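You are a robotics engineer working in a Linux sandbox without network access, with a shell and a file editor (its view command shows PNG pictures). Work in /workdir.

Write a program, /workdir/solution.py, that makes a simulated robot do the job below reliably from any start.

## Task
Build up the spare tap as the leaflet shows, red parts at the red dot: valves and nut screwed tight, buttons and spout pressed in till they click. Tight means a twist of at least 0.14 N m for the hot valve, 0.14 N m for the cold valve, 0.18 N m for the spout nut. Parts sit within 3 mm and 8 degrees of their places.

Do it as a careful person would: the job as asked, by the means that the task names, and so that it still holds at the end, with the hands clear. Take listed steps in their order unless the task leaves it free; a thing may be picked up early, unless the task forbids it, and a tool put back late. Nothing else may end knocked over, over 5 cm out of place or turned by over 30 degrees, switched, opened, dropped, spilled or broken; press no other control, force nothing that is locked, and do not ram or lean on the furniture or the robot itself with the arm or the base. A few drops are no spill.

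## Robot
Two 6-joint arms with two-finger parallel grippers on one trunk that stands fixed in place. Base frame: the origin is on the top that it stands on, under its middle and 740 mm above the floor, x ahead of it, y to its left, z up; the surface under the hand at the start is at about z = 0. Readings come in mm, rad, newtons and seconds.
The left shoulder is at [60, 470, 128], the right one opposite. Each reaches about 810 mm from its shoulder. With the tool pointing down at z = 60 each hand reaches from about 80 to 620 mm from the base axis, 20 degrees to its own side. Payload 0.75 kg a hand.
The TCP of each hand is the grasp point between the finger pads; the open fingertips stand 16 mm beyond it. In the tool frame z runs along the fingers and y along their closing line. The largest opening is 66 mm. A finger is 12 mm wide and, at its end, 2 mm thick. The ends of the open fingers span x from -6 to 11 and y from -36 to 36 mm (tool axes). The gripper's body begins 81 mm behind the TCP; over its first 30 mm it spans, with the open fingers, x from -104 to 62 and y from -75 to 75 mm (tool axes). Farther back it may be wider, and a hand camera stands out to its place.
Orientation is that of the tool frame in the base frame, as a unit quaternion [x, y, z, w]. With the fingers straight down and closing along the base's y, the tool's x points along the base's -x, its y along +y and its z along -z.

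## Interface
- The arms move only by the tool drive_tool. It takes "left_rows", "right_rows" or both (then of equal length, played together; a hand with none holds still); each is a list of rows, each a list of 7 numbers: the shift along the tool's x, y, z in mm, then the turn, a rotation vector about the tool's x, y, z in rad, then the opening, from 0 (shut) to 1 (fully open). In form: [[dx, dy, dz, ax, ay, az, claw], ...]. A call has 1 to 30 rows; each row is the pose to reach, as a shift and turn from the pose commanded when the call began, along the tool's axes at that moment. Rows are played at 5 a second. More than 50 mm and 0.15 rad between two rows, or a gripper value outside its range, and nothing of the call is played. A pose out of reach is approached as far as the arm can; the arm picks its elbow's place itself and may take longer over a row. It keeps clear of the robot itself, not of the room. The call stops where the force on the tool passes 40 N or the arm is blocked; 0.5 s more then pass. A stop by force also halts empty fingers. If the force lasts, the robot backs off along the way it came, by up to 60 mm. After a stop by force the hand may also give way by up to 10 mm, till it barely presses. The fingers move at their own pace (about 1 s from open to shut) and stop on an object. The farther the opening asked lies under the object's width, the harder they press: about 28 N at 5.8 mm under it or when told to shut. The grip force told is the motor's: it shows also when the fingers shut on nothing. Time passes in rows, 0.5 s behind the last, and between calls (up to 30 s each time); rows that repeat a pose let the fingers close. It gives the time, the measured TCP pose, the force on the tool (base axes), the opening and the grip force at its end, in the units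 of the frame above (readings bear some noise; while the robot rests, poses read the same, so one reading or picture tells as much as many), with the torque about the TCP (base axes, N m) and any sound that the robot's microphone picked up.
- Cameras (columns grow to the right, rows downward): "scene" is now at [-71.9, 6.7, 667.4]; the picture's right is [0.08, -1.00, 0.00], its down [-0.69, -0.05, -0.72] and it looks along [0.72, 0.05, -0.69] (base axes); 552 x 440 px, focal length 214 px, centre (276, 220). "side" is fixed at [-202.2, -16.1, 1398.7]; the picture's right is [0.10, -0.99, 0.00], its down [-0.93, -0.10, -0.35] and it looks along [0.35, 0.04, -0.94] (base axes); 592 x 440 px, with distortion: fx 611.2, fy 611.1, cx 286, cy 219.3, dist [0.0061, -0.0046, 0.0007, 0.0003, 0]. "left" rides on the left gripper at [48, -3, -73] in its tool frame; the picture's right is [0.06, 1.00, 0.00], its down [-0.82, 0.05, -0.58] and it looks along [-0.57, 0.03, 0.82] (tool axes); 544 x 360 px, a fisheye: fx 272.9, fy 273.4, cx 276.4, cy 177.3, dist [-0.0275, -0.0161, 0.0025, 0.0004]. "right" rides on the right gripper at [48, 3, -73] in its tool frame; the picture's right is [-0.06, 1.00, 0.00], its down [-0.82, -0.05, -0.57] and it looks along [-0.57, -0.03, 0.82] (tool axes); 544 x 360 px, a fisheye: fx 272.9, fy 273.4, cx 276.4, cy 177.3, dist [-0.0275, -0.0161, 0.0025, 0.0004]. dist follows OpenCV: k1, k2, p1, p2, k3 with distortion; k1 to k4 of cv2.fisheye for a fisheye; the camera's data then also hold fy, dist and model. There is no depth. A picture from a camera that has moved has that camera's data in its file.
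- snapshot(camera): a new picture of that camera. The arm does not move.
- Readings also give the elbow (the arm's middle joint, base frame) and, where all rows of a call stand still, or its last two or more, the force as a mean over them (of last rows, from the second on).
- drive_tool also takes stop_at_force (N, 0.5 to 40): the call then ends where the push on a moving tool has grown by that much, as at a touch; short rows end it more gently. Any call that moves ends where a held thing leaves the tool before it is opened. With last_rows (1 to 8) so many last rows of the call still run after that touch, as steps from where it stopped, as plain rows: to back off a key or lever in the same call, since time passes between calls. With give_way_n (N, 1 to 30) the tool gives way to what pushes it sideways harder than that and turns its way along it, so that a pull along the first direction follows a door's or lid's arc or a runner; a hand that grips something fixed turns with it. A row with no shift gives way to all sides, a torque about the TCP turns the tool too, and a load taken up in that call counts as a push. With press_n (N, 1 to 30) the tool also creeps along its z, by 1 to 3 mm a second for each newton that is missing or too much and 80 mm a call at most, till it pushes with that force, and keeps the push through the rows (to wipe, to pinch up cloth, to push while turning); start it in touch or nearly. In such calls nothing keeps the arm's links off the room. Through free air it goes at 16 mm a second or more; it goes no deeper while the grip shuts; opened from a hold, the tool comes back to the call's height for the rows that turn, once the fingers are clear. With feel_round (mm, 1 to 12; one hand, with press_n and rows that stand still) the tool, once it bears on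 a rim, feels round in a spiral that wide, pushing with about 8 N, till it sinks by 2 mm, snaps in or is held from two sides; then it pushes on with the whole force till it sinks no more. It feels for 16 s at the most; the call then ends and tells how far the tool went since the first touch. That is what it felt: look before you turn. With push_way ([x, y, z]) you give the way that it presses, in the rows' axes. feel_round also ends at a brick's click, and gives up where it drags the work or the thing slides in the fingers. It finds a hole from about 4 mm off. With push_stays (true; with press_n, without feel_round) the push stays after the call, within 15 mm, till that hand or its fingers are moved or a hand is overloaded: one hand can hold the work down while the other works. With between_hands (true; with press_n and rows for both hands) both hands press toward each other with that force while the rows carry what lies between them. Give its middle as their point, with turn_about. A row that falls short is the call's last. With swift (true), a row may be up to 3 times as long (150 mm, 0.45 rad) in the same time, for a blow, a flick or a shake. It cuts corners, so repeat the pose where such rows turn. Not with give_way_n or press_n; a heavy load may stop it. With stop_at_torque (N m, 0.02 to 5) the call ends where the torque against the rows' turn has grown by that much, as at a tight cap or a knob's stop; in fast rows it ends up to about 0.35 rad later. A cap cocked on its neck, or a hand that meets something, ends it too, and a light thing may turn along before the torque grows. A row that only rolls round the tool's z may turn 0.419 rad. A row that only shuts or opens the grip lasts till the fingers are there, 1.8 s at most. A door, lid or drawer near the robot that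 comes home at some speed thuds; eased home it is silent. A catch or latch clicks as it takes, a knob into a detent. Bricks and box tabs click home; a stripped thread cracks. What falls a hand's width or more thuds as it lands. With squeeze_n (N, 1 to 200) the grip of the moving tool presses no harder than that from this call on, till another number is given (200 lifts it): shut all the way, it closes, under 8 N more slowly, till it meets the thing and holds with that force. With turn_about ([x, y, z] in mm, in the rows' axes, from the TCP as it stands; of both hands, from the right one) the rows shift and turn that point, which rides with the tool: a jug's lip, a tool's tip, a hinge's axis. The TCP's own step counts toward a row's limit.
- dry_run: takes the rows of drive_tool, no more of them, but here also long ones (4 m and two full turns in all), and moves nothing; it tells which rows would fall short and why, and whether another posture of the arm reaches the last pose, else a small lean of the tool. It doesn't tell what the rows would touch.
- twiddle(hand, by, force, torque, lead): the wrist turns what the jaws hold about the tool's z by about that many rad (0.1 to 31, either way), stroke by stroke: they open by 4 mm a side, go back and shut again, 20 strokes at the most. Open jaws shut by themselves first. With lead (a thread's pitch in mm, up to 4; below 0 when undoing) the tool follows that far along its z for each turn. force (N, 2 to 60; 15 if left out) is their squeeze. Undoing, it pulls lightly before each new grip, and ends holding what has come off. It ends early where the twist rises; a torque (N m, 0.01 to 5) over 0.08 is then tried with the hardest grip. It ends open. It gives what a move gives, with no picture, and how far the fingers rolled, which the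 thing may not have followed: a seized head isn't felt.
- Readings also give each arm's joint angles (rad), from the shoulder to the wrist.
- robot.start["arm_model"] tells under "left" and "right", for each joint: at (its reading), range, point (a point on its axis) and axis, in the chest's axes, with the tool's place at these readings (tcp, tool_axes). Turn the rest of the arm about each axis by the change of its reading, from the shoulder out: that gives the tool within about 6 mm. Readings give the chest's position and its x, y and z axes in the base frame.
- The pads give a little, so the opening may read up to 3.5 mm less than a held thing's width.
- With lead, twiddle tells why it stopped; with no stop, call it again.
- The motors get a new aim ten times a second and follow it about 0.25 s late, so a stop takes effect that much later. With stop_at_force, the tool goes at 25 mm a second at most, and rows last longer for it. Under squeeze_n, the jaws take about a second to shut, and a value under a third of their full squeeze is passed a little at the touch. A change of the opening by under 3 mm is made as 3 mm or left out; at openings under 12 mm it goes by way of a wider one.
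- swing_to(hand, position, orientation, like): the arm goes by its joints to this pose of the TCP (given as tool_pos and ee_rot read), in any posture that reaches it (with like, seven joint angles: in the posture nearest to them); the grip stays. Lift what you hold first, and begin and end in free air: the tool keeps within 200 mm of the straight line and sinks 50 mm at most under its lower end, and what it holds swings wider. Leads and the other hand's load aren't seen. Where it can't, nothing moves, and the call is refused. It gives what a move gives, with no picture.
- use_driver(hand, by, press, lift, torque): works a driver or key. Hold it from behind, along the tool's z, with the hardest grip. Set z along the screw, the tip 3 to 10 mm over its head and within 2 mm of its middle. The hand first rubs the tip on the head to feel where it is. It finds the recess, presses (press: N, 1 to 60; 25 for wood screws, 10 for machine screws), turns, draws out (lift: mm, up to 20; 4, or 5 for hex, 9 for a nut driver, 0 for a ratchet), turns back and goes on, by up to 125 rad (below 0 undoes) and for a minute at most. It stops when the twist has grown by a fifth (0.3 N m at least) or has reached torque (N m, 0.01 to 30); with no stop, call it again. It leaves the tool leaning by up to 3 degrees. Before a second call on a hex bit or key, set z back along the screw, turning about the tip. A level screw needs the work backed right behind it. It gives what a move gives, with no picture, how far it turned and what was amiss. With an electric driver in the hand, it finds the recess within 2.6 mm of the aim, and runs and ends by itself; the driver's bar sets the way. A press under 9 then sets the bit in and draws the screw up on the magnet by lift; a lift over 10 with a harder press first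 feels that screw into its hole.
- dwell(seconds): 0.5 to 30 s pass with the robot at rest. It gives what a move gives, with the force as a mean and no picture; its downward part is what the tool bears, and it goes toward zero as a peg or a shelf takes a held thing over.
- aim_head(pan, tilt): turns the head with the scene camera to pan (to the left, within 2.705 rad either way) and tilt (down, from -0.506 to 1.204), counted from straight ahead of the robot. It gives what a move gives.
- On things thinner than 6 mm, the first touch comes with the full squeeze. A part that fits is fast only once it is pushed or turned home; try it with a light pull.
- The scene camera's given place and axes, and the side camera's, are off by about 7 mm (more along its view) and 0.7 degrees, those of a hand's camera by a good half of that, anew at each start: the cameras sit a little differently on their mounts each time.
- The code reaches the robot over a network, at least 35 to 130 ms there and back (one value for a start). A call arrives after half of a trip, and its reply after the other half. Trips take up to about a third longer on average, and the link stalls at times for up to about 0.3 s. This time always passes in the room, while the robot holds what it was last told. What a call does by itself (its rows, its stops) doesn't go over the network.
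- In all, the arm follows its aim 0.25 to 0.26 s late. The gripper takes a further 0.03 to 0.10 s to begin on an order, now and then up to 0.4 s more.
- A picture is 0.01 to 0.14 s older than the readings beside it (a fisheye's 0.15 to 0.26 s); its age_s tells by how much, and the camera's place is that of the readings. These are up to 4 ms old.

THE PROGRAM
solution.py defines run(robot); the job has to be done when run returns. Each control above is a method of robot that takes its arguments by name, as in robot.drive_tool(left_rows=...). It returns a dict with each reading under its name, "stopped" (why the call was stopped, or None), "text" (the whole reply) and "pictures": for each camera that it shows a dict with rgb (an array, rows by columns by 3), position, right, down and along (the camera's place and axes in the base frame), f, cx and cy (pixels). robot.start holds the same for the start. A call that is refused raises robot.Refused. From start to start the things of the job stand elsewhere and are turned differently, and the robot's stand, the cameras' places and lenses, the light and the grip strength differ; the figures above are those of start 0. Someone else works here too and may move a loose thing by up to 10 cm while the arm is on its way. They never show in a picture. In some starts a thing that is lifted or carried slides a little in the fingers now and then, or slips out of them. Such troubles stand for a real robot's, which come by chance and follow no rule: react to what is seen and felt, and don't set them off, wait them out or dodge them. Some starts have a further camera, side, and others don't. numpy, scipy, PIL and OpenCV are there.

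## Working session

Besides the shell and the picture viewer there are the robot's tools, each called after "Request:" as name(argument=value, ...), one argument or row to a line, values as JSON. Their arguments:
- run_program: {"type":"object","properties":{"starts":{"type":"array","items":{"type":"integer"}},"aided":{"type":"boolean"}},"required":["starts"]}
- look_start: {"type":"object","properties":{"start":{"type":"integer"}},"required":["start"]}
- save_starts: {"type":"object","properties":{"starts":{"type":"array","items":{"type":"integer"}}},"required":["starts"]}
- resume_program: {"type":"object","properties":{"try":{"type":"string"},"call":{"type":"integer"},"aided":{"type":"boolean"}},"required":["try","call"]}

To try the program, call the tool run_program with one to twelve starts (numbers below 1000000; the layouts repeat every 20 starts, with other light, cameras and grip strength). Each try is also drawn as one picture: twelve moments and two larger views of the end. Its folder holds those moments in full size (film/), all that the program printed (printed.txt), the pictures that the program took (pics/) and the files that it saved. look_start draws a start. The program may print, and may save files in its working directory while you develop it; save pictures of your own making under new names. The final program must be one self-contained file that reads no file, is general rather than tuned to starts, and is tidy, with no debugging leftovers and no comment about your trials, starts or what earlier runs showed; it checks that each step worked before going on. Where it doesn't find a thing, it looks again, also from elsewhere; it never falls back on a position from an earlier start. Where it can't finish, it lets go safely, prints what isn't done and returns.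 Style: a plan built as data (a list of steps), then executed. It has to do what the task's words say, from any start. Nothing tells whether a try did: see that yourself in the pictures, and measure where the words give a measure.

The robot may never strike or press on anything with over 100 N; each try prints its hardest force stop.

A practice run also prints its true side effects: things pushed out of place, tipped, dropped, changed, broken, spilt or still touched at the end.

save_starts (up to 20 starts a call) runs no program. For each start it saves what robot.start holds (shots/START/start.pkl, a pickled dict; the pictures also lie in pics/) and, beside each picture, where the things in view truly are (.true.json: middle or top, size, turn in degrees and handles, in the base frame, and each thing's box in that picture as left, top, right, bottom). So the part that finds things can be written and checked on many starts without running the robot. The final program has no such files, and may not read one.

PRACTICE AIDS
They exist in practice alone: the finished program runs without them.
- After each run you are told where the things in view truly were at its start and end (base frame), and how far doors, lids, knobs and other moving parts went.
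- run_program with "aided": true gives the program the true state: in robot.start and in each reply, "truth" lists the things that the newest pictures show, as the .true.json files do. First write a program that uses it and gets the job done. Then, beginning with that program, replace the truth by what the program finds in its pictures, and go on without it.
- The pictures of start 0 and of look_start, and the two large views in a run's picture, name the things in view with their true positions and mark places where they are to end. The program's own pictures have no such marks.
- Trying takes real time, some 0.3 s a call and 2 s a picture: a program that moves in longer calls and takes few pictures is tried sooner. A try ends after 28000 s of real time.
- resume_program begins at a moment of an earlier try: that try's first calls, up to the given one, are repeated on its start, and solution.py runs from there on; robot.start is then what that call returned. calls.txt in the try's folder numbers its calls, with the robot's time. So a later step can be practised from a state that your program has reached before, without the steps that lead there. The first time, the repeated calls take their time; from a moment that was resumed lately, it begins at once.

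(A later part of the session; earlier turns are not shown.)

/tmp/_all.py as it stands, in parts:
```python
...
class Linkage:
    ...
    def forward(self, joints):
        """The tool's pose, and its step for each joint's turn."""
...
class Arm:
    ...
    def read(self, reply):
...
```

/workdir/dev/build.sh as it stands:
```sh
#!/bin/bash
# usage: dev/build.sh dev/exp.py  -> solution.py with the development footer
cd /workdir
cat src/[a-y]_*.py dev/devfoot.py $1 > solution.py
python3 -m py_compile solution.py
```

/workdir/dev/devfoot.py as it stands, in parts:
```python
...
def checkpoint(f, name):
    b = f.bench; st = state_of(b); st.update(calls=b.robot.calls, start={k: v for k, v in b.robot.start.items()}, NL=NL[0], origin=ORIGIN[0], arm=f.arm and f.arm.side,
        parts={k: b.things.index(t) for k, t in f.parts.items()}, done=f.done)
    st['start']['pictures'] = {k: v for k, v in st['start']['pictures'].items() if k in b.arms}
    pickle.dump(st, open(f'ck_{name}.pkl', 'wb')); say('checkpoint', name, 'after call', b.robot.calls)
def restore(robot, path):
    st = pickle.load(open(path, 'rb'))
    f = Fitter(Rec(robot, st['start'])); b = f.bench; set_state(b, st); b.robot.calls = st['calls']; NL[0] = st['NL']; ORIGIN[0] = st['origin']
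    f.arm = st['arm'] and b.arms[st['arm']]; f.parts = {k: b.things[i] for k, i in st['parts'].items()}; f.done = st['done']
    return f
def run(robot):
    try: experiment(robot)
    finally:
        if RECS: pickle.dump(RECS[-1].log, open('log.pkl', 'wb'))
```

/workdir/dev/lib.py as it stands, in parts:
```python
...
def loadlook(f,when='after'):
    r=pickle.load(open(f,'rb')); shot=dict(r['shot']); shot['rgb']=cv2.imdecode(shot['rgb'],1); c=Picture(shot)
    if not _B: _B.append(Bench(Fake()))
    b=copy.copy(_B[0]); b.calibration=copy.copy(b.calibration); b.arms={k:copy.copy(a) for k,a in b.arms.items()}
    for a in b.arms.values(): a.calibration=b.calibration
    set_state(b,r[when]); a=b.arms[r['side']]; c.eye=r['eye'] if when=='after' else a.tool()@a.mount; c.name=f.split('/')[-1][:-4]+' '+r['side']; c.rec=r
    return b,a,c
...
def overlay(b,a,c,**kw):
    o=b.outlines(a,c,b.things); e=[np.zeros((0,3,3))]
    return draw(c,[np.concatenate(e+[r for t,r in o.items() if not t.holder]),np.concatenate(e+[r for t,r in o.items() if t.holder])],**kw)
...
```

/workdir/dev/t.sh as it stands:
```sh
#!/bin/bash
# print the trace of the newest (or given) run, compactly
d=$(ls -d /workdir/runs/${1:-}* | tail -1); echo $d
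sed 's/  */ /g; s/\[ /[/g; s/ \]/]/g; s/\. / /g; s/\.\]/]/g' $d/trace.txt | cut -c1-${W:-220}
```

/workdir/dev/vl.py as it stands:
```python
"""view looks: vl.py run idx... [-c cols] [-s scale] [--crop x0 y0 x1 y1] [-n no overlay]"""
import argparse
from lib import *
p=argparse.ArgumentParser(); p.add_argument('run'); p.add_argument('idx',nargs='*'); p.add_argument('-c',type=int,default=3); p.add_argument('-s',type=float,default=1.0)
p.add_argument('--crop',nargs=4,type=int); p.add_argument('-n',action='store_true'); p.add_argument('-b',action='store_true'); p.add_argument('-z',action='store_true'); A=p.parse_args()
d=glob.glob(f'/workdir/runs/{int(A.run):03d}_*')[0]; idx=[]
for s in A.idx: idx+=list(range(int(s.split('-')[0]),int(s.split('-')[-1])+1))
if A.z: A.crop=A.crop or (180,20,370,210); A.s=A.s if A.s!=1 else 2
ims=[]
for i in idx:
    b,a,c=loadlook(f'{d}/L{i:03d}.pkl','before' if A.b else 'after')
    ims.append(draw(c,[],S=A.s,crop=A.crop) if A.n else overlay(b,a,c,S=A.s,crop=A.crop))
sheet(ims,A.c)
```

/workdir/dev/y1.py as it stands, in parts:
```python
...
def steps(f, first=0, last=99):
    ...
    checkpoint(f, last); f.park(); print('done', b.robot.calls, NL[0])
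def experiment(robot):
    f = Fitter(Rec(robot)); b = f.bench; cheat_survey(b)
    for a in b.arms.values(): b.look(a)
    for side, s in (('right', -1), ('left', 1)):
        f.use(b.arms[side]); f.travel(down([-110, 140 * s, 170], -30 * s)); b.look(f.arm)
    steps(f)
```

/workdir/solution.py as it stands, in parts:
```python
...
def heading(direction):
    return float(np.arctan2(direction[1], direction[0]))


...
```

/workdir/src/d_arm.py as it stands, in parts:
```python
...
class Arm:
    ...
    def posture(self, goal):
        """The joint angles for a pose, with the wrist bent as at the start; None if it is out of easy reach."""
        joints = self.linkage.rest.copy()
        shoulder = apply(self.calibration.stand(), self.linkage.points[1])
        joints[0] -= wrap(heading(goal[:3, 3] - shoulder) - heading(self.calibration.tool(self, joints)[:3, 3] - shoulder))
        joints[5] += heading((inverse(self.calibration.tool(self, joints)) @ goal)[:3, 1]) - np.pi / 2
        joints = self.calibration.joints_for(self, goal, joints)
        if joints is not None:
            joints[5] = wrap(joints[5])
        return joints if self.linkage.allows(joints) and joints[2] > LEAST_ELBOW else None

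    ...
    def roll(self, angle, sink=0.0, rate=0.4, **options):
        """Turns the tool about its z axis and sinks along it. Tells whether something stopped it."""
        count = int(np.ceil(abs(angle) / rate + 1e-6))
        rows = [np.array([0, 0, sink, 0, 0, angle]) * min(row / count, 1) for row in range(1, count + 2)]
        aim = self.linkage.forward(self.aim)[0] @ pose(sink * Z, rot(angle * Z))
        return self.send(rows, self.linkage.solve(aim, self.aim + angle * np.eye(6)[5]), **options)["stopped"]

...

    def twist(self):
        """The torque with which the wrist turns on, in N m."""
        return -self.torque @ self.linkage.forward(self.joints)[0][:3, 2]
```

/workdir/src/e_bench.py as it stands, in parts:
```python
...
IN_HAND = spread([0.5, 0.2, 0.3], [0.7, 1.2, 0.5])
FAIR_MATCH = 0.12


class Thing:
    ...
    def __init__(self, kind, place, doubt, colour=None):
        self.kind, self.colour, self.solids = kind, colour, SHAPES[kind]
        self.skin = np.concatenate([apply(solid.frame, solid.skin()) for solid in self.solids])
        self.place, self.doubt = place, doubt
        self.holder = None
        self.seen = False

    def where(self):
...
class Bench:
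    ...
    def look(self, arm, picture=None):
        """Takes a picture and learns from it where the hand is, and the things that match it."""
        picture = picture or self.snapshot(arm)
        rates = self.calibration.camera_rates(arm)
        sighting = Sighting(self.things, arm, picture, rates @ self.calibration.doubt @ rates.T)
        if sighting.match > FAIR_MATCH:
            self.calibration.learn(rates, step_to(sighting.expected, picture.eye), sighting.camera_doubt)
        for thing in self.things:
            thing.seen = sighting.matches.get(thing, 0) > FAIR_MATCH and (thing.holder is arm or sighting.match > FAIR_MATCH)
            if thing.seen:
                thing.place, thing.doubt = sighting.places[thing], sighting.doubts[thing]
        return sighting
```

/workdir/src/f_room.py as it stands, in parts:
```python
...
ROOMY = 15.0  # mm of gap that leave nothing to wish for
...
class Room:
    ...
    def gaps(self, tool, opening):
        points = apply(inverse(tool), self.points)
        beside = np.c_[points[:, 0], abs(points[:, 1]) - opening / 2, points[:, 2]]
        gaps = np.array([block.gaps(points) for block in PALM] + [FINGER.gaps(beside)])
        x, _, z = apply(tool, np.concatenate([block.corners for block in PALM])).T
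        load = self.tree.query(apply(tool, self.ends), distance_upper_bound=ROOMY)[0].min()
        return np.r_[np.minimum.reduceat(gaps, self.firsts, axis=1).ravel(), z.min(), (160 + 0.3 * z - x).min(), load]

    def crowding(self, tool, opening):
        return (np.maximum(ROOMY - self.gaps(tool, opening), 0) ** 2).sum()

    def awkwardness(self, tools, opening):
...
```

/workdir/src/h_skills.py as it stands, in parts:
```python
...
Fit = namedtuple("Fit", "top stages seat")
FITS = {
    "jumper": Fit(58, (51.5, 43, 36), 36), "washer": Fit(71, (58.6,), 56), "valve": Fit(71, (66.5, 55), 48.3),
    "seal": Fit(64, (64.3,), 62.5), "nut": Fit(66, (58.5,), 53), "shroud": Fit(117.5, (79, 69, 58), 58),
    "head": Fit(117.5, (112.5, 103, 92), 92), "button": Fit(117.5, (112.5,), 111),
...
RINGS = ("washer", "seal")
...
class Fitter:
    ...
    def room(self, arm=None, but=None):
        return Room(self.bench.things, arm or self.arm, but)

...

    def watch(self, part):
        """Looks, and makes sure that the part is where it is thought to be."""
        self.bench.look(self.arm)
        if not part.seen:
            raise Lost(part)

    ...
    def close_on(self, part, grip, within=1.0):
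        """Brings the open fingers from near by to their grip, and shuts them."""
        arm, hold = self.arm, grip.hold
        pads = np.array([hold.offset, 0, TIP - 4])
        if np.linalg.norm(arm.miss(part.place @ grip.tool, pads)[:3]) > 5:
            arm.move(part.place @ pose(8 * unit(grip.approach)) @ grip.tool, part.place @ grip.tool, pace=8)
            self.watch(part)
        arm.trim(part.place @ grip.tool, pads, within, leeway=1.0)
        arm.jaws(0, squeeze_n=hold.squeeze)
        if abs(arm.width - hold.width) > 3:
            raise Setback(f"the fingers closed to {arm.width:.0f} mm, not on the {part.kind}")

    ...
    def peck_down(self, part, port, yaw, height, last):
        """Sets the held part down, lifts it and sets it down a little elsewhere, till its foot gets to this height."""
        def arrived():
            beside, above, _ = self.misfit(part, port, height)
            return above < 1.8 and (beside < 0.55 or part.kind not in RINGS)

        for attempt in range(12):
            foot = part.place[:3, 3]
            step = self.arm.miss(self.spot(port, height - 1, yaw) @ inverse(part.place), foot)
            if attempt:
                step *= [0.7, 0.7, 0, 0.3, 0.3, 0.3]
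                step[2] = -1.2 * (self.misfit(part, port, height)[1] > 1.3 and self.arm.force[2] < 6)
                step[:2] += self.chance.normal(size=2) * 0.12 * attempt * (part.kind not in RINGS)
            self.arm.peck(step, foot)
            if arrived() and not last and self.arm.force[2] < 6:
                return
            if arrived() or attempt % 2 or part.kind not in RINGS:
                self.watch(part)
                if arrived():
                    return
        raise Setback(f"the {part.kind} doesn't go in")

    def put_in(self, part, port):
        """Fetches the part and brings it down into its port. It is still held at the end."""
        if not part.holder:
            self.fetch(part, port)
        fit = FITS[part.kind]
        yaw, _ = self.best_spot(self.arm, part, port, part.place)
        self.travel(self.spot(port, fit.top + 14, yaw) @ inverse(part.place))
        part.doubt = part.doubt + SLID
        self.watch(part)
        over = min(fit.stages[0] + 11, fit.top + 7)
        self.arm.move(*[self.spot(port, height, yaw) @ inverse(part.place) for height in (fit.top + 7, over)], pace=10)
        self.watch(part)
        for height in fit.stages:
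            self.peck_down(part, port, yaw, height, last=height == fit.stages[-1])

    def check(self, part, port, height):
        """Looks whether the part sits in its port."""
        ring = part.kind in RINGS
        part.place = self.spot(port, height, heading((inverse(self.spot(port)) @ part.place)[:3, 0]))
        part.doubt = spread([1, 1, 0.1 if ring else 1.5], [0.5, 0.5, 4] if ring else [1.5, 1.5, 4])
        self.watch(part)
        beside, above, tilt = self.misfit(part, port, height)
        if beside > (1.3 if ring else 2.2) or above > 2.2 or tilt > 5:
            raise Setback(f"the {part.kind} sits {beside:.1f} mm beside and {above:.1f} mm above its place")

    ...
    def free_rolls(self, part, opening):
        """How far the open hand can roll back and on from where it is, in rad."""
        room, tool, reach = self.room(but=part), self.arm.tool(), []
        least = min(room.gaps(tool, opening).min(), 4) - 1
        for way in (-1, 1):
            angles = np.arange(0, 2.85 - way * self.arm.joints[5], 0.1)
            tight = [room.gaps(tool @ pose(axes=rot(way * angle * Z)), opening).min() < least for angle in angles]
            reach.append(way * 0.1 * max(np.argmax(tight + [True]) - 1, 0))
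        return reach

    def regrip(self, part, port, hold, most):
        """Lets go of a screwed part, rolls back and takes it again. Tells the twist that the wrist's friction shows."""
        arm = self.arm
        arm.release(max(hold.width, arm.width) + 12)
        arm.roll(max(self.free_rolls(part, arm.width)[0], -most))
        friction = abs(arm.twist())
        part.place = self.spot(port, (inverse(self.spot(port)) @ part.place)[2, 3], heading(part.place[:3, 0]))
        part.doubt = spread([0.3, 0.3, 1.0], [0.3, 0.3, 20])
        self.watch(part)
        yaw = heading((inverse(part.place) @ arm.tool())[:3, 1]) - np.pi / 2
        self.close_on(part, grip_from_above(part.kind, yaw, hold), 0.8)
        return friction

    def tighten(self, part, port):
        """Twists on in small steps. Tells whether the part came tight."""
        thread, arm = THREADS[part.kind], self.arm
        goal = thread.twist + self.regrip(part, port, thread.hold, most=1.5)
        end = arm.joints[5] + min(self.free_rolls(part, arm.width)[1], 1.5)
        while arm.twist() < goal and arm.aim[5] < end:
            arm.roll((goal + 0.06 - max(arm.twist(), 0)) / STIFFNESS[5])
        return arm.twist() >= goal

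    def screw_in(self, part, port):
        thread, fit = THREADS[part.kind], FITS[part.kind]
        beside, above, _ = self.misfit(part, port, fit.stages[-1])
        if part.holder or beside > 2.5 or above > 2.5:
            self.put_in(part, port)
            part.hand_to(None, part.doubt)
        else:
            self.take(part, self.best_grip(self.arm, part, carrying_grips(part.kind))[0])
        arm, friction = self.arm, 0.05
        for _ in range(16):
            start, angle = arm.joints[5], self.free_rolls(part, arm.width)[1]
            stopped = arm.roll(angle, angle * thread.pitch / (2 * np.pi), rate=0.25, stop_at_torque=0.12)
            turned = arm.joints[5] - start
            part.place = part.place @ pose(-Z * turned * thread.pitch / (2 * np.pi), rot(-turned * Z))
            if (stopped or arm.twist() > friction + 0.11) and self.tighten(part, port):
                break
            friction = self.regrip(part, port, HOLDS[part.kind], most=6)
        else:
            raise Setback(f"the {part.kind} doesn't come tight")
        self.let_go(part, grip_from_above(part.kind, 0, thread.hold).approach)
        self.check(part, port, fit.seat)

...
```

```bash
cd /workdir; dev/t.sh | grep -E "^ L|SETB" | cut -c1-200 | tail -n +8; cd dev; sed -i 's/o=b.outlines(a,c,b.things); e=/s=Sighting.__new__(Sighting); s.arm,s.picture,s.places=a,c,{t:t.place for t in b.things}; o=s.outlines(b.things); e=/' lib.py; python3 vl.py 40 8-10 -c 3 -s 2 --crop 130 0 420 280
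```

```text
 L7 l c17 m0.27 corr[0.6 1 0.3] F[-0.4 -0.8 0.9] cpu0.3 | jumper m0.25/72 at[13.5 76.9 71.6] tilt[-0.3 0.6] yaw-0 hand[1.1 -0.3 41.7] true[13 78 71.4] -90.0 1
 L8 l c19 m0.27 corr[0.2 -0.1 -0] F[0.2 -0.2 1.2] cpu0.2 | jumper m0.23/71 at[11.1 75.1 61.3] tilt[0.2 0] yaw-0 hand[0.9 -0.4 41.8] true[11 76 61.4] -90.0 1
 L9 l c23 m0.28 corr[-0.1 0.3 -0.3] F[0.6 -0.7 5.3] cpu0.2 | jumper m0.08/30 at[9.1 75.7 35.7] tilt[0.1 -0.2] yaw-0 hand[0.9 -0.4 41.8] true[9 76 36.4] -90.0 0
SETBACK the jumper isn't where it was
 L10 l c27 m0.26 corr[0.1 -0.1 0.2] F[0.4 -0.5 0.6] cpu0.3 | jumper m0.26/70 at[10.7 72.9 73.5] tilt[-1.7 2.4] yaw-0 hand[-0.5 -0.3 41.7] true[10 74 73.4] -90.0 3
 L11 l c29 m0.28 corr[0 0.2 0.1] F[-1.4 1.6 0.1] cpu0.2 | jumper m0.23/70 at[8.8 75.9 60] tilt[0.2 -0.2] yaw-0 hand[-0.6 -0.3 41.5] true[9 76 60.4] -90.0 0
 L12 l c31 m0.29 corr[0.2 0.1 -0.1] F[0.9 -0.9 1.1] cpu0.2 | jumper m0.26/69 at[11.3 74 54.5] tilt[-0.2 0.3] yaw-0 hand[-0.6 -0.3 41.2] true[11 75 54.4] -90.0 0
 L13 l c35 m0.30 corr[-0.2 0 0.1] F[0.6 -0.5 6.7] cpu0.2 | jumper m0.10/32 at[9.5 75.3 36.4] tilt[-0.1 -0.2] yaw0 hand[-0.6 -0.3 41.2] true[9 76 36.4] -90.0 0
SETBACK the jumper isn't where it was
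 L14 l c39 m0.27 corr[0.2 0.3 0.1] F[2.7 -4.2 0.5] cpu0.3 | jumper m0.23/69 at[9.7 74.7 67.4] tilt[0.3 -0] yaw15 hand[-0.8 -0.3 41.3] true[9 75 67.4] -75.0 0
 L15 l c41 m0.27 corr[-0.1 -0.1 0] F[-0.1 -0.6 -0.4] cpu0.2 | jumper m0.23/69 at[10.5 75 63.8] tilt[0 -0] yaw15 hand[-0.8 -0.4 41.4] true[10 75 63.4] -75.0 0
 L16 l c45 m0.28 corr[-0.1 0.3 -0.1] F[0.1 -0.8 1.4] cpu0.2 | jumper m0.14/35 at[9.5 75.2 41.4] tilt[-0.6 0.2] yaw15 hand[-0.8 -0.4 41.2] true[9 75 41.4] -75.0 1
 L17 l c47 m0.28 corr[-0 -0.1 -0] F[0 0.3 2.7] cpu0.2 | jumper m0.17/34 at[9.6 74.9 40] tilt[-0.6 0.2] yaw15 hand[-0.7 -0.4 41.1] true[10 75 39.4] -75.0 2
 L18 l c49 m0.28 corr[-0.2 0.1 0.1] F[0.2 -0.4 0.6] cpu0.2 | jumper m0.15/32 at[9.3 74.9 37.4] tilt[-0.2 0] yaw15 hand[-0.7 -0.4 41] true[10 75 37.4] -76.0 2
 L19 l c52 m0.26 corr[0.1 -0 -0] F[-0.5 0.5 -1.6] cpu0.2 | jumper m0.09/58 at[9.7 75.2 36] tilt[0.1 -0.1] yaw15 true[10 74 36.4] -76.0 0
SETBACK the jumper isn't where it was
 L20 l c57 m0.26 corr[0 0.6 -0.2] F[3 -4.7 0.7] cpu0.2 | jumper m0.14/52 at[9.9 74.3 36] tilt[0 0] yaw14 true[10 74 36.4] -76.0 0
 L21 l c59 m0.26 corr[0 0.2 -0.1] F[0.7 -1.1 0.5] cpu0.2 | jumper m0.14/65 at[10.1 74.3 36] tilt[-0 -0] yaw14 true[10 74 36.4] -76.0 0
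 L22 l c64 m0.28 corr[0 0.4 -0.1] F[0.4 0.4 -1.6] cpu0.2 | jumper m0.24/73 at[9.4 76.7 60.4] tilt[0.3 -0.8] yaw14 hand[1.9 0 38.5] true[9 76 60.4] -76.0 0
 L23 l c66 m0.27 corr[0 -0.6 0.2] F[1.1 -1.2 -0.9] cpu0.3 | jumper m0.26/72 at[10.5 74 72.1] tilt[0.3 0.1] yaw-60 hand[1.8 -0.1 38.9] true[10 75 72.4] -150.0 1
 L24 l c68 m0.27 corr[0 0.3 0.1] F[2.4 -2.2 -0.5] cpu0.2 | jumper m0.25/72 at[10.7 75.4 62.6] tilt[0.2 0.1] yaw-60 hand[1.8 -0.1 38.8] true[11 76 62.4] -150.0 1
 L25 l c71 m0.28 corr[-0 0.1 -0] F[1 -1.9 0.4] cpu0.2 | jumper m0.21/61 at[9.6 74.3 46.1] tilt[-0 0.9] yaw-60 hand[1.6 -0.1 39.3] true[9 75 46.4] -150.0 1
 L26 l c73 m0.28 corr[0.1 0 -0.1] F[0.5 -0.5 1.6] cpu0.2 | jumper m0.14/64 at[10.4 74.5 47.4] tilt[-0.3 1.2] yaw-60 hand[1.1 -0 39.3] true[10 75 47.4] -150.0 3
 L27 l c75 m0.28 corr[-0.1 -0.1 -0.1] F[1.5 -1.1 1.1] cpu0.2 | jumper m0.19/46 at[10.5 75.3 46] tilt[-0.6 1.1] yaw-60 hand[0.9 0.1 39.5] true[10 76 46.4] -150.0 3
 L28 l c78 m0.28 corr[-0.1 -0.1 0.1] F[-0.7 0.1 2.9] cpu0.2 | jumper m0.18/32 at[10 75.3 35.6] tilt[0.1 -0.1] yaw-60 hand[0.9 0.1 39.5] true[10 75 36.4] -150.0 3
 L29 l c81 m0.26 corr[0.1 0.2 0.1] F[0.7 -0.5 -1.7] cpu0.2 | jumper m0.11/61 at[9.7 75.1 36.2] tilt[0.2 -0.1] yaw-60 true[10 74 36.4] -150.0 0
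SETBACK the jumper isn't where it was
```

View /workdir/v/a.png

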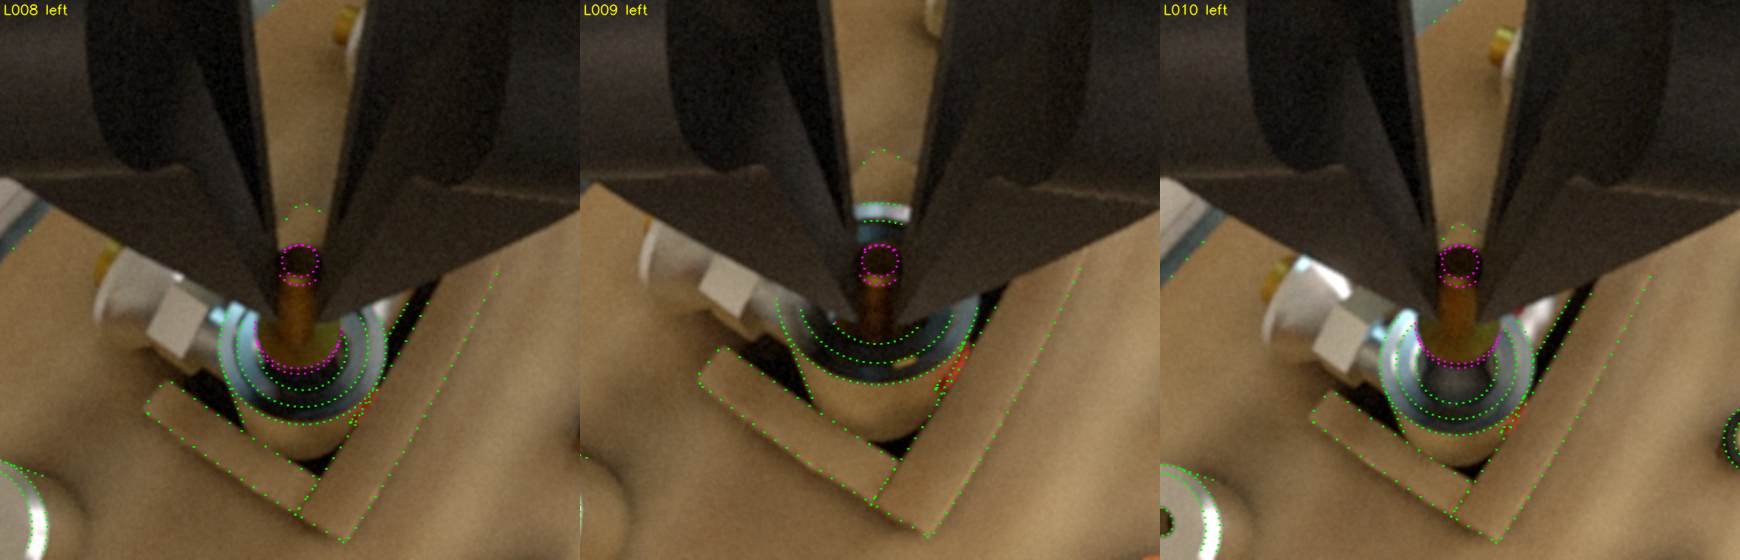

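```bash
cd /workdir; python3 - <<'E'
s=open('src/f_room.py').read()
s=s.replace('''        return np.r_[np.minimum.reduceat(gaps, self.firsts, axis=1).ravel(), z.min(), (160 + 0.3 * z - x).min(), load]

    def crowding(self, tool, opening):
        return (np.maximum(ROOMY - self.gaps(tool, opening), 0) ** 2).sum()
''','''        return np.r_[z.min(), (160 + 0.3 * z - x).min(), np.minimum.reduceat(gaps, self.firsts, axis=1).ravel(), load]

    def crowding(self, tool, opening):
        """A cost for little room. The fingers and the load are watched, and need less of it."""
        gaps = self.gaps(tool, opening)
        gaps[-1 - len(self.firsts):] += ROOMY - 4
        return (np.maximum(ROOMY - gaps, 0) ** 2).sum()
''')
open('src/f_room.py','w').write(s)
s=open('src/e_bench.py').read()
s=s.replace("FAIR_MATCH = 0.12","FAIR_MATCH = 0.12\nFAINT_MATCH = 0.07")
s=s.replace("        self.seen = False\n","        self.match = 0.0\n")
s=s.replace('''            thing.seen = sighting.matches.get(thing, 0) > FAIR_MATCH and (thing.holder is arm or sighting.match > FAIR_MATCH)
            if thing.seen:
''','''            thing.match = sighting.matches.get(thing, 0.0) * (thing.holder is arm or sighting.match > FAIR_MATCH)
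            if thing.match > FAINT_MATCH:
''')
open('src/e_bench.py','w').write(s)
s=open('src/h_skills.py').read()
s=s.replace('''    def watch(self, part):''','''    def watch(self, part, least=FAIR_MATCH):''')
s=s.replace('''        if not part.seen:
''','''        if part.match < least:
''')
s=s.replace('''part.place @ grip.tool, pace=8)
            self.watch(part)''','''part.place @ grip.tool, pace=8)
            self.watch(part, FAINT_MATCH)''')
s=s.replace('''                self.watch(part)
                if arrived():''','''                self.bench.look(self.arm)
                if arrived():''')
s=s.replace('''for height in (fit.top + 7, over)], pace=10)
        self.watch(part)''','''for height in (fit.top + 7, over)], pace=10)
        self.bench.look(self.arm)''')
s=s.replace('''[1.5, 1.5, 4])
        self.watch(part)''','''[1.5, 1.5, 4])
        self.watch(part, FAINT_MATCH)''')
s=s.replace('''[0.3, 0.3, 20])
        self.watch(part)''','''[0.3, 0.3, 20])
        self.watch(part, FAINT_MATCH)''')
open('src/h_skills.py','w').write(s)
s=open('dev/devfoot.py').read()
s=s.replace("t.seen","t.match").replace("""    try: experiment(robot)
    finally:
""","""    t0 = time.time()
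    try: experiment(robot)
    except Exception: print(traceback.format_exc()[-700:].replace('^', '').replace('~', ''))
    finally:
        print('wall', round(time.time() - t0), 'cpu', round(time.process_time()))
""")
open('dev/devfoot.py','w').write(s)
E
dev/build.sh dev/y1.py
```

```text
(no output)
```

Request:
run_program(
  starts=[0],
  aided=true,
)

```text
start 0: the program ran to its end; ended at 175 s after 135 calls; force stops 0; side effects: none; picture: runs/041_start0/film.png
truly, at the start (base frame, mm): valve jumper middle [223.0, 140.0, 42.0], turned -90.0 degrees; fibre washer middle [223.0, 80.0, 35.0], turned -90.0 degrees; valve shroud middle [368.0, 145.0, 41.0], turned -90.0 degrees; cross head middle [338.0, 240.0, 33.0], turned -110.0 degrees; valve jumper middle [223.0, -180.0, 42.0], turned -90.0 degrees; fibre washer middle [223.0, -120.0, 35.0], turned -90.0 degrees; valve shroud middle [368.0, -185.0, 41.0], turned -90.0 degrees; cross head middle [338.0, -280.0, 33.0], turned -70.0 degrees; spout seal middle [223.0, 15.0, 36.0], turned -90.0 degrees; hot valve middle [298.0, 155.0, 60.0], turned -90.0 degrees; index button middle [253.0, 225.0, 30.0], turned -90.0 degrees; cold valve middle [298.0, -195.0, 60.0], turned -90.0 degrees; index button middle [253.0, -265.0, 30.0], turned -90.0 degrees; spout nut middle [223.0, -55.0, 33.0], turned -90.0 degrees; swan neck spout middle [425.0, -205.0, 117.0], turned 180.0 degrees; mixer body middle [350.0, -20.0, 56.0], turned -90.0 degrees
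truly, at the end (base frame, mm): valve jumper middle [323.0, 55.0, 78.0], turned -90.0 degrees; fibre washer middle [324.0, 55.0, 81.0], turned -78.0 degrees; valve shroud middle [368.0, 145.0, 41.0], turned -90.0 degrees; cross head middle [338.0, 240.0, 33.0], turned -110.0 degrees; valve jumper middle [323.0, -94.0, 78.0], turned -91.0 degrees; fibre washer middle [322.0, -95.0, 81.0], turned -90.0 degrees; valve shroud middle [368.0, -185.0, 41.0], turned -90.0 degrees; cross head middle [338.0, -280.0, 33.0], turned -70.0 degrees; spout seal middle [223.0, 15.0, 36.0], turned -90.0 degrees; hot valve middle [323.0, 55.0, 112.0], turned 132.0 degrees; index button middle [253.0, 225.0, 30.0], turned -90.0 degrees; cold valve middle [298.0, -195.0, 60.0], turned -90.0 degrees; index button middle [253.0, -265.0, 30.0], turned -90.0 degrees; spout nut middle [223.0, -55.0, 33.0], turned -90.0 degrees; swan neck spout middle [425.0, -205.0, 117.0], turned -180.0 degrees; mixer body middle [350.0, -20.0, 56.0], turned -90.0 degrees
step 4 call 134 setback the left arm can't reach that far
 another exception occurred:

Traceback (most recent call last):
  File "solution.py", line 1521, in run
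    try: experiment(robot)
         
  File "solution.py", line 1556, in experiment
    steps(f)
    
  File "solution.py", line 1547, in steps
    f.back_off(part)
    
  File "solution.py", line 1201, in back_off
    arm.move(self.room().above(arm.tool(), max(CROSSING, arm.tool()[2, 3] + 10)), pace=12)
    
  File "solution.py", line 763, in move
    raise Setback(f"the {self.side} arm can't reach that far")
<run_path>.Setback: the left arm can't reach that far

wall 299 cpu 24
```

```bash
cd /workdir; dev/t.sh | sed -n '/STEP 2/,$p' | cut -c1-180
```

```text
STEP 2 washer onto the cold port
 travel r c45 to[-88.8 -97.9 55.3] yaw60 miss[-0.9 0.1 -0.4] elbow1.84
 L18 r c46 m0.27 corr[0.2 -0.1 0.1] F[-0.1 1 1.6] cpu0.3 | washer m0.32/124 at[-89.9 -100.2 10] tilt[-0 -0] yaw0 true[-90 -100 9.9] -90.0 0
 L19 r c48 m0.29 corr[-0 -0 -0.1] F[1.1 0 0.4] cpu0.2 | washer m0.31/158 at[-90 -100.2 10.1] tilt[-0 -0] yaw0 true[-90 -100 9.9] -90.0 0
 trim True c50 miss[0.2 0.4 0.7]
 jaws 0 -> 27.9 grip 28.0
 L20 r c53 m0.27 corr[-0.1 0.1 -0.1] F[0 -0.4 -2.3] cpu0.2 | washer m0.33/135 at[-89.7 -101 37.8] tilt[1.2 2.2] yaw-0 hand[2.7 -0.3 15.5] true[-90 -101 37.9] -90.0 0
 travel r c54 to[10.6 -73 100.6] yaw60 miss[-1.3 -0.4 0.6] elbow1.44
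 L21 r c55 m0.28 corr[-0.3 0.4 0.1] F[-1.1 -2.4 -0.9] cpu0.3 | washer m0.29/133 at[10.7 -74.1 83.6] tilt[-1.6 -2.4] yaw-0 hand[2.6 -0.2 16.3] true[11 -74 84.9] -90.0 2
 L22 r c57 m0.29 corr[-0.1 -0 0.5] F[0.3 -0.1 1.2] cpu0.2 | washer m0.26/135 at[10.7 -74.6 70.7] tilt[-0.2 -0.3] yaw-0 hand[2.5 -0.2 16.2] true[10 -75 70.9] -90.0 1
 peck c58 step[-1.1 -0.6 -13.1] -> [10.4 -75.1 58.5] F[-0.1 -0.1 1.3]
 peck c59 step[-0.6 -0.1 -0] -> [9.8 -76.2 58.2] F[0.2 -0.6 10.5]
 L23 r c60 m0.32 corr[-0.2 0.1 -0.2] F[0.2 -0.6 10.5] cpu0.2 | washer m0.26/114 at[9.7 -75.8 58.2] tilt[-0.1 -0.5] yaw-0 hand[2.3 -0.1 15.9] true[9 -76 58.9] -90.0 1
 peck c61 step[0.1 0.6 -0] -> [9.9 -74.9 58.2] F[1.1 -0.3 2.5]
 L24 r c62 m0.31 corr[-0 0.1 0] F[1.1 -0.3 2.5] cpu0.2 | washer m0.25/130 at[9.6 -75 58.2] tilt[-0 -0.4] yaw0 hand[2.5 -0 16] true[10 -75 58.9] -90.0 1
 L25 r c65 m0.30 corr[-0.1 0.2 -0.3] F[0.8 0.3 -2.5] cpu0.3 | washer m0.28/101 at[9.1 -74.5 56] tilt[0 -0.1] yaw0 true[9 -75 55.9] -90.0 0
checkpoint 3 after call 65
STEP 3 washer onto the hot port
 travel r c66 to[-112.9 -318.7 207.2] yaw40 miss[0.3 3.9 -1.4] elbow2.09
 travel l c67 to[-89.3 97.6 55.3] yaw-75 miss[-0.6 2.3 -0.7] elbow1.65
 L26 l c68 m0.23 corr[-0.5 -0.6 0.1] F[-0.6 0.1 1] cpu0.2 | washer m0.31/132 at[-90 99.8 10] tilt[-0 0] yaw0 true[-90 100 9.9] -90.0 0
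 L27 l c70 m0.26 corr[-0.4 0.1 -0] F[1 -1.1 0.9] cpu0.2 | washer m0.33/170 at[-90 99.8 10.1] tilt[-0 0] yaw0 true[-90 100 9.9] -90.0 0
 trim True c74 miss[-0.4 -0.3 0.7]
 jaws 0 -> 27.2 grip 27.8
 L28 l c77 m0.24 corr[0.2 -0.1 -0] F[0 0 -1.8] cpu0.2 | washer m0.34/144 at[-89.7 101.7 37.6] tilt[0.4 -0.7] yaw-0 hand[3 0 14.9] true[-90 102 37.9] -90.0 0
 travel l c78 to[11.2 72.6 100] yaw-60 miss[-2 -1.9 0.9] elbow1.20
 L29 l c79 m0.24 corr[0.2 0.8 0.1] F[-2.3 2.7 -1] cpu0.3 | washer m0.24/142 at[12 77.6 83.7] tilt[-0.1 0.1] yaw15 hand[2.7 -0 15.5] true[12 78 84.9] -74.0 0
 L30 l c81 m0.25 corr[0.2 -0 0.3] F[1.5 0.5 1.7] cpu0.2 | washer m0.23/143 at[10.8 74.7 71.9] tilt[-0.4 0.4] yaw15 hand[2.9 -0.1 15.2] true[11 75 71.9] -74.0 0
 peck c82 step[-0.7 0 -14.2] -> [9.8 73.9 59.6] F[0.4 -0.1 6.5]
 peck c83 step[0.1 0.6 -0] -> [9.8 74.8 59.5] F[0.9 0 10.3]
 L31 l c84 m0.26 corr[-0.3 0.1 -0.2] F[0.9 0 10.3] cpu0.2 | washer m0.23/143 at[9.4 75 59.5] tilt[0.1 -0.5] yaw15 hand[3 -0.1 15] true[10 75 59.9] -74.0 1
 peck c85 step[0.7 -0.4 -0] -> [10.3 73.9 59.5] F[0.3 0 10.9]
 L32 l c86 m0.25 corr[-0.1 0 -0.1] F[0.3 0 10.9] cpu0.2 | washer m0.24/143 at[10.3 73.8 59.4] tilt[0.4 -0.7] yaw15 hand[2.9 -0.1 15] true[10 74 59.9] -75.0 0
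 peck c87 step[0.1 0.4 -0] -> [10.1 74.2 59.4] F[-0.1 -0.3 10.6]
 L33 l c88 m0.25 corr[-0 0 -0] F[-0.1 -0.3 10.6] cpu0.2 | washer m0.23/143 at[10 74.2 59.3] tilt[0.5 -0.9] yaw15 hand[2.9 -0.1 15.1] true[10 74 59.9] -75.0 0
 peck c89 step[0.5 0.1 -0] -> [9 74.6 59.2] F[-0.9 -0.5 11.9]
 peck c90 step[1.2 -0.2 -0] -> [9.6 73.6 59] F[-0.2 -0.8 4.9]
 L34 l c91 m0.25 corr[0.2 0 0.1] F[-0.2 -0.8 4.9] cpu0.3 | washer m0.24/143 at[9.9 73.6 59.1] tilt[0.4 -0.6] yaw15 hand[2.8 -0.1 15.1] true[10 74 59.9] -75.0 0
 peck c92 step[0.5 0.6 -0] -> [11.1 74.4 59.3] F[0.9 0 11.6]
 L35 l c93 m0.25 corr[-0.2 0.1 -0] F[0.9 0 11.6] cpu0.3 | washer m0.22/143 at[10.8 74.4 59.3] tilt[0.3 -0.3] yaw15 hand[2.9 -0.1 15.1] true[11 75 59.9] -75.0 1
 L36 l c96 m0.26 corr[0.4 0.2 0.1] F[0.3 0.4 -1.8] cpu0.2 | washer m0.28/108 at[9.6 73.7 56.1] tilt[0.2 -0.1] yaw15 true[9 74 55.9] -75.0 0
checkpoint 4 after call 96
STEP 4 hot valve screwed tight
 travel l c97 to[-14.2 174.1 99.8] yaw-60 miss[0.7 1.7 -0.2] elbow1.69
 L37 l c98 m0.21 corr[-0.6 0.1 0.6] F[2.1 -3.2 -0.7] cpu0.2 | valve m0.22/90 at[-14.8 174.7 1.1] tilt[-0 -0] yaw0 true[-15 175 1.4] -90.0 0
 L38 l c100 m0.22 corr[-0.5 0.3 -0.1] F[-0.9 -0.6 0.9] cpu0.2 | valve m0.29/153 at[-14.8 174.8 1.1] tilt[0.1 0] yaw0 true[-15 175 1.4] -90.0 0
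 trim True c101 miss[0.1 0 -0.1]
 jaws 0 -> 19.7 grip 27.7
 L39 l c104 m0.23 corr[0 -0 0.1] F[0.3 0.2 -2.4] cpu0.3 | valve m0.23/119 at[-14.8 175.6 30.2] tilt[0.2 -0.4] yaw0 hand[1.6 -0.2 44.4] true[-15 175 30.4] -90.0 0
 travel l c105 to[11.7 73.5 129.5] yaw-45 miss[1 0 1.3] elbow1.12
 L40 l c106 m0.27 corr[0.5 0.4 -0.1] F[-2 3.3 -2] cpu0.5 | valve m0.24/117 at[11 74.2 84.2] tilt[-1.2 1.2] yaw15 hand[0.5 -0.1 43.9] true[10 75 83.4] -76.0 0
 L41 l c108 m0.27 corr[-0.1 -0 0.1] F[-2.9 3.8 -2.1] cpu0.3 | valve m0.23/116 at[9.9 74.6 76.4] tilt[0.2 0.1] yaw15 hand[0.4 -0 43.9] true[10 75 75.4] -76.0 1
 peck c109 step[0.4 0.2 -10.8] -> [11.6 72.6 69.5] F[1.8 -0.9 0]
 L42 l c110 m0.27 corr[-0 0 -0] F[1.8 -0.9 0] cpu0.3 | valve m0.22/115 at[11.6 72.6 69.5] tilt[0.1 0.3] yaw15 hand[0.4 0 43.9] true[11 73 68.4] -76.0 1
 peck c111 step[-0.8 1.4 -1.2] -> [11.1 73.9 66.8] F[0.8 -1.4 0.5]
 peck c112 step[-0.8 0.7 -12.7] -> [10.3 75.3 55.5] F[1.4 -1.7 0.3]
 L43 l c113 m0.27 corr[-0.1 0.2 0] F[1.4 -1.7 0.3] cpu0.3 | valve m0.20/116 at[10.2 75.5 55.6] tilt[0.1 0.1] yaw14 hand[0.4 0 43.8] true[10 76 54.4] -78.0 0
 roll 2.600 q-2.348 twist 0.08 w20.1 F[-1 1.7 9.4]
 roll -0.000 q-3.056 twist -0.01 w32.0 F[-0.4 0 0.4]
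 L44 l c118 m0.24 corr[-0.5 -0 0.3] F[-0.4 0 0.4] cpu0.2 | valve m0.22/161 at[10.2 74.8 55.8] tilt[0 -0.2] yaw164 true[10 75 53.4] 133.0 0
 trim False c128 miss[-4.5 -1 -1.8]
 jaws 0 -> 19.7 grip 28.1
 roll 5.900 q-3.060 twist -0.02 w19.7 F[-1.4 0.2 0.8]
 roll -0.000 q-3.058 twist -0.00 w31.6 F[-1.3 3.4 -0.2]
 L45 l c134 m0.24 corr[-0.1 0.5 0.1] F[-1.3 3.4 -0.2] cpu0.2 | valve m0.20/140 at[10.3 75 55.4] tilt[0.1 -0.1] yaw161 true[10 75 53.4] 132.0 0
SETBACK the left arm can't reach that far
checkpoint 4_0 after call 134
```

```bash
cd /workdir/dev; export OMP_NUM_THREADS=1; cat > stiff2.py <<'E'
from lib import *
np.set_printoptions(precision=3)
D=[];T=[]
for f in sorted(glob.glob(f'/workdir/runs/{sys.argv[1]}_*/L*.pkl'))[:int(sys.argv[2])]:
    b,a,c=loadlook(f); J=a.linkage.forward(a.joints)[1]
    D.append(a.aim-a.joints); T.append(np.r_[a.force/1000,a.torque]@J)
D=np.array(D);T=np.array(T)
for j in range(6):
    k,c=np.polyfit(D[:,j],T[:,j],1); print(j,'k',round(k,1),'c',round(c,2),'corr',np.corrcoef(D[:,j],T[:,j])[0,1].round(2),'sd lag',D[:,j].std().round(4),'sd T',T[:,j].std().round(2))
print(np.c_[1000*D[20:37,1:3],T[20:37,1:3]])
E
python3 stiff2.py 041 43
```

```text
0 k -48.6 c -0.09 corr -0.38 sd lag 0.002 sd T 0.25
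1 k -61.4 c -0.61 corr -0.38 sd lag 0.0112 sd T 1.79
2 k -102.7 c -0.08 corr -0.84 sd lag 0.0094 sd T 1.15
3 k -2.9 c -0.03 corr -0.08 sd lag 0.0029 sd T 0.1
4 k -0.8 c 0.01 corr -0.02 sd lag 0.0061 sd T 0.27
5 k -1.0 c 0.0 corr -0.14 sd lag 0.0027 sd T 0.02
[[-16.623  -7.69    0.865   0.697]
 [  3.745  -0.685   0.348   0.882]
 [  9.374   5.377  -0.465  -0.286]
 [  5.427  13.564  -4.725  -2.819]
 [  7.359  10.521  -1.082  -0.751]
 [-21.623  -4.23    1.097   0.493]
 [  5.958   9.276  -0.352  -0.113]
 [  3.534  15.258  -0.424  -0.648]
 [-17.767  -9.733   0.655   0.385]
 [  5.449  -4.704   0.39    1.018]
 [  7.005   8.796  -0.724  -0.479]
 [  2.398  22.98   -4.95   -2.956]
 [  7.522  14.574  -5.266  -3.085]
 [  3.671  20.912  -5.099  -2.985]
 [  4.678  18.092  -2.36   -1.492]
 [  6.139  16.297  -5.55   -3.324]
 [-22.636  -6.424   0.809   0.487]]
```

```bash
cd /workdir; python3 - <<'E'
s=open('src/d_arm.py').read()
s=s.replace("joints[5] += heading(","joints[5] -= heading(")
s=s.replace("self.aim + angle * np.eye(6)[5])","self.aim - angle * np.eye(6)[5])")
s=s.replace('''    def twist(self):''','''    def rolled(self):
        """The wrist's turn about the tool's z from the middle of its range."""
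        return -self.joints[5]

    def twist(self):''')
open('src/d_arm.py','w').write(s)
s=open('src/h_skills.py').read()
s=s.replace("2.85 - way * self.arm.joints[5]","2.85 - way * self.arm.rolled()")
s=s.replace("end = arm.joints[5] + min(","end = arm.rolled() + min(")
s=s.replace("""        while arm.twist() < goal and arm.aim[5] < end:
            arm.roll(""","""        for _ in range(40):
            if arm.twist() >= goal or arm.rolled() > end:
                break
            arm.roll(""")
s=s.replace("start, angle = arm.joints[5],","start, angle = arm.rolled(),").replace("turned = arm.joints[5] - start","turned = arm.rolled() - start")
s=s.replace("Fit(71, (58.6,), 56)","Fit(71, (59.6,), 56)").replace("Fit(64, (64.3,), 62.5)","Fit(64, (65,), 62.5)")
s=s.replace("beside < 0.55 or","beside < 0.7 or").replace("step *= [0.7, 0.7, 0, 0.3, 0.3, 0.3]","step *= [0.6, 0.6, 0, 0.3, 0.3, 0.3]")
s=s.replace("if arrived() or attempt % 2 or part.kind not in RINGS:","if arrived() or attempt % 3 == 2 or self.arm.force[2] > 6 and part.kind not in RINGS:")
open('src/h_skills.py','w').write(s)
s=open('dev/y1.py').read()
s=s.replace("def experiment(robot):\n","""def experiment(robot):
    if RESUME:
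        f = restore(robot, glob.glob(f'/workdir/runs/{RESUME[0]:03d}_*')[0] + f'/ck_{RESUME[1]}.pkl'); return steps(f, int(str(RESUME[1]).split('_')[0]), *RESUME[2:])
""")
open('dev/y1.py','w').write(s)
E
cat > dev/b.sh <<'E'
#!/bin/bash
# usage: dev/b.sh dev/yN.py ["(run, checkpoint[, last])"]
cd /workdir
cat src/[a-y]_*.py dev/devfoot.py $1 > solution.py
echo "import glob; RESUME = ${2:-None}" >> solution.py
python3 -m py_compile solution.py
E
chmod +x dev/b.sh; dev/b.sh dev/y1.py "(41, 4, 8)"
```

```text
(no output)
```

Request:
resume_program(
  try="runs/041_start0",
  call=96,
  aided=true,
)

```text
start 0: the program ran to its end; ended at 688 s after 510 calls; force stops 0; side effects: none; picture: runs/042_start0/film.png
truly, at the start (base frame, mm): valve jumper middle [223.0, 140.0, 42.0], turned -90.0 degrees; fibre washer middle [223.0, 80.0, 35.0], turned -90.0 degrees; valve shroud middle [368.0, 145.0, 41.0], turned -90.0 degrees; cross head middle [338.0, 240.0, 33.0], turned -110.0 degrees; valve jumper middle [223.0, -180.0, 42.0], turned -90.0 degrees; fibre washer middle [223.0, -120.0, 35.0], turned -90.0 degrees; valve shroud middle [368.0, -185.0, 41.0], turned -90.0 degrees; cross head middle [338.0, -280.0, 33.0], turned -70.0 degrees; spout seal middle [223.0, 15.0, 36.0], turned -90.0 degrees; hot valve middle [298.0, 155.0, 60.0], turned -90.0 degrees; index button middle [253.0, 225.0, 30.0], turned -90.0 degrees; cold valve middle [298.0, -195.0, 60.0], turned -90.0 degrees; index button middle [253.0, -265.0, 30.0], turned -90.0 degrees; spout nut middle [223.0, -55.0, 33.0], turned -90.0 degrees; swan neck spout middle [425.0, -205.0, 117.0], turned 180.0 degrees; mixer body middle [350.0, -20.0, 56.0], turned -90.0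 degrees
truly, at the end (base frame, mm): valve jumper middle [323.0, 55.0, 78.0], turned -91.0 degrees; fibre washer middle [323.0, 56.0, 81.0], turned -82.0 degrees; valve shroud middle [368.0, 145.0, 41.0], turned -90.0 degrees; cross head middle [338.0, 240.0, 33.0], turned -110.0 degrees; valve jumper middle [324.0, -93.0, 78.0], turned -89.0 degrees; fibre washer middle [323.0, -94.0, 81.0], turned -89.0 degrees; valve shroud middle [368.0, -185.0, 41.0], turned -90.0 degrees; cross head middle [338.0, -280.0, 33.0], turned -70.0 degrees; spout seal middle [223.0, 15.0, 36.0], turned -90.0 degrees; hot valve middle [323.0, 56.0, 106.0], turned -82.0 degrees; index button middle [253.0, 225.0, 30.0], turned -90.0 degrees; cold valve middle [323.0, -94.0, 111.0], turned 166.0 degrees; index button middle [253.0, -265.0, 30.0], turned -90.0 degrees; spout nut middle [223.0, -55.0, 33.0], turned -90.0 degrees; swan neck spout middle [424.0, -205.0, 117.0], turned -179.0 degrees; mixer body middle [350.0, -19.0, 56.0], turned -90.0 degrees
step 5 call 381 setback the valve doesn't come tight
step 5 call 386 setback the valve isn't where it was
step 5 call 399 setback the right arm can't reach that far
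step 5 call 603 setback the valve doesn't come tight
wall 823 cpu 25
```

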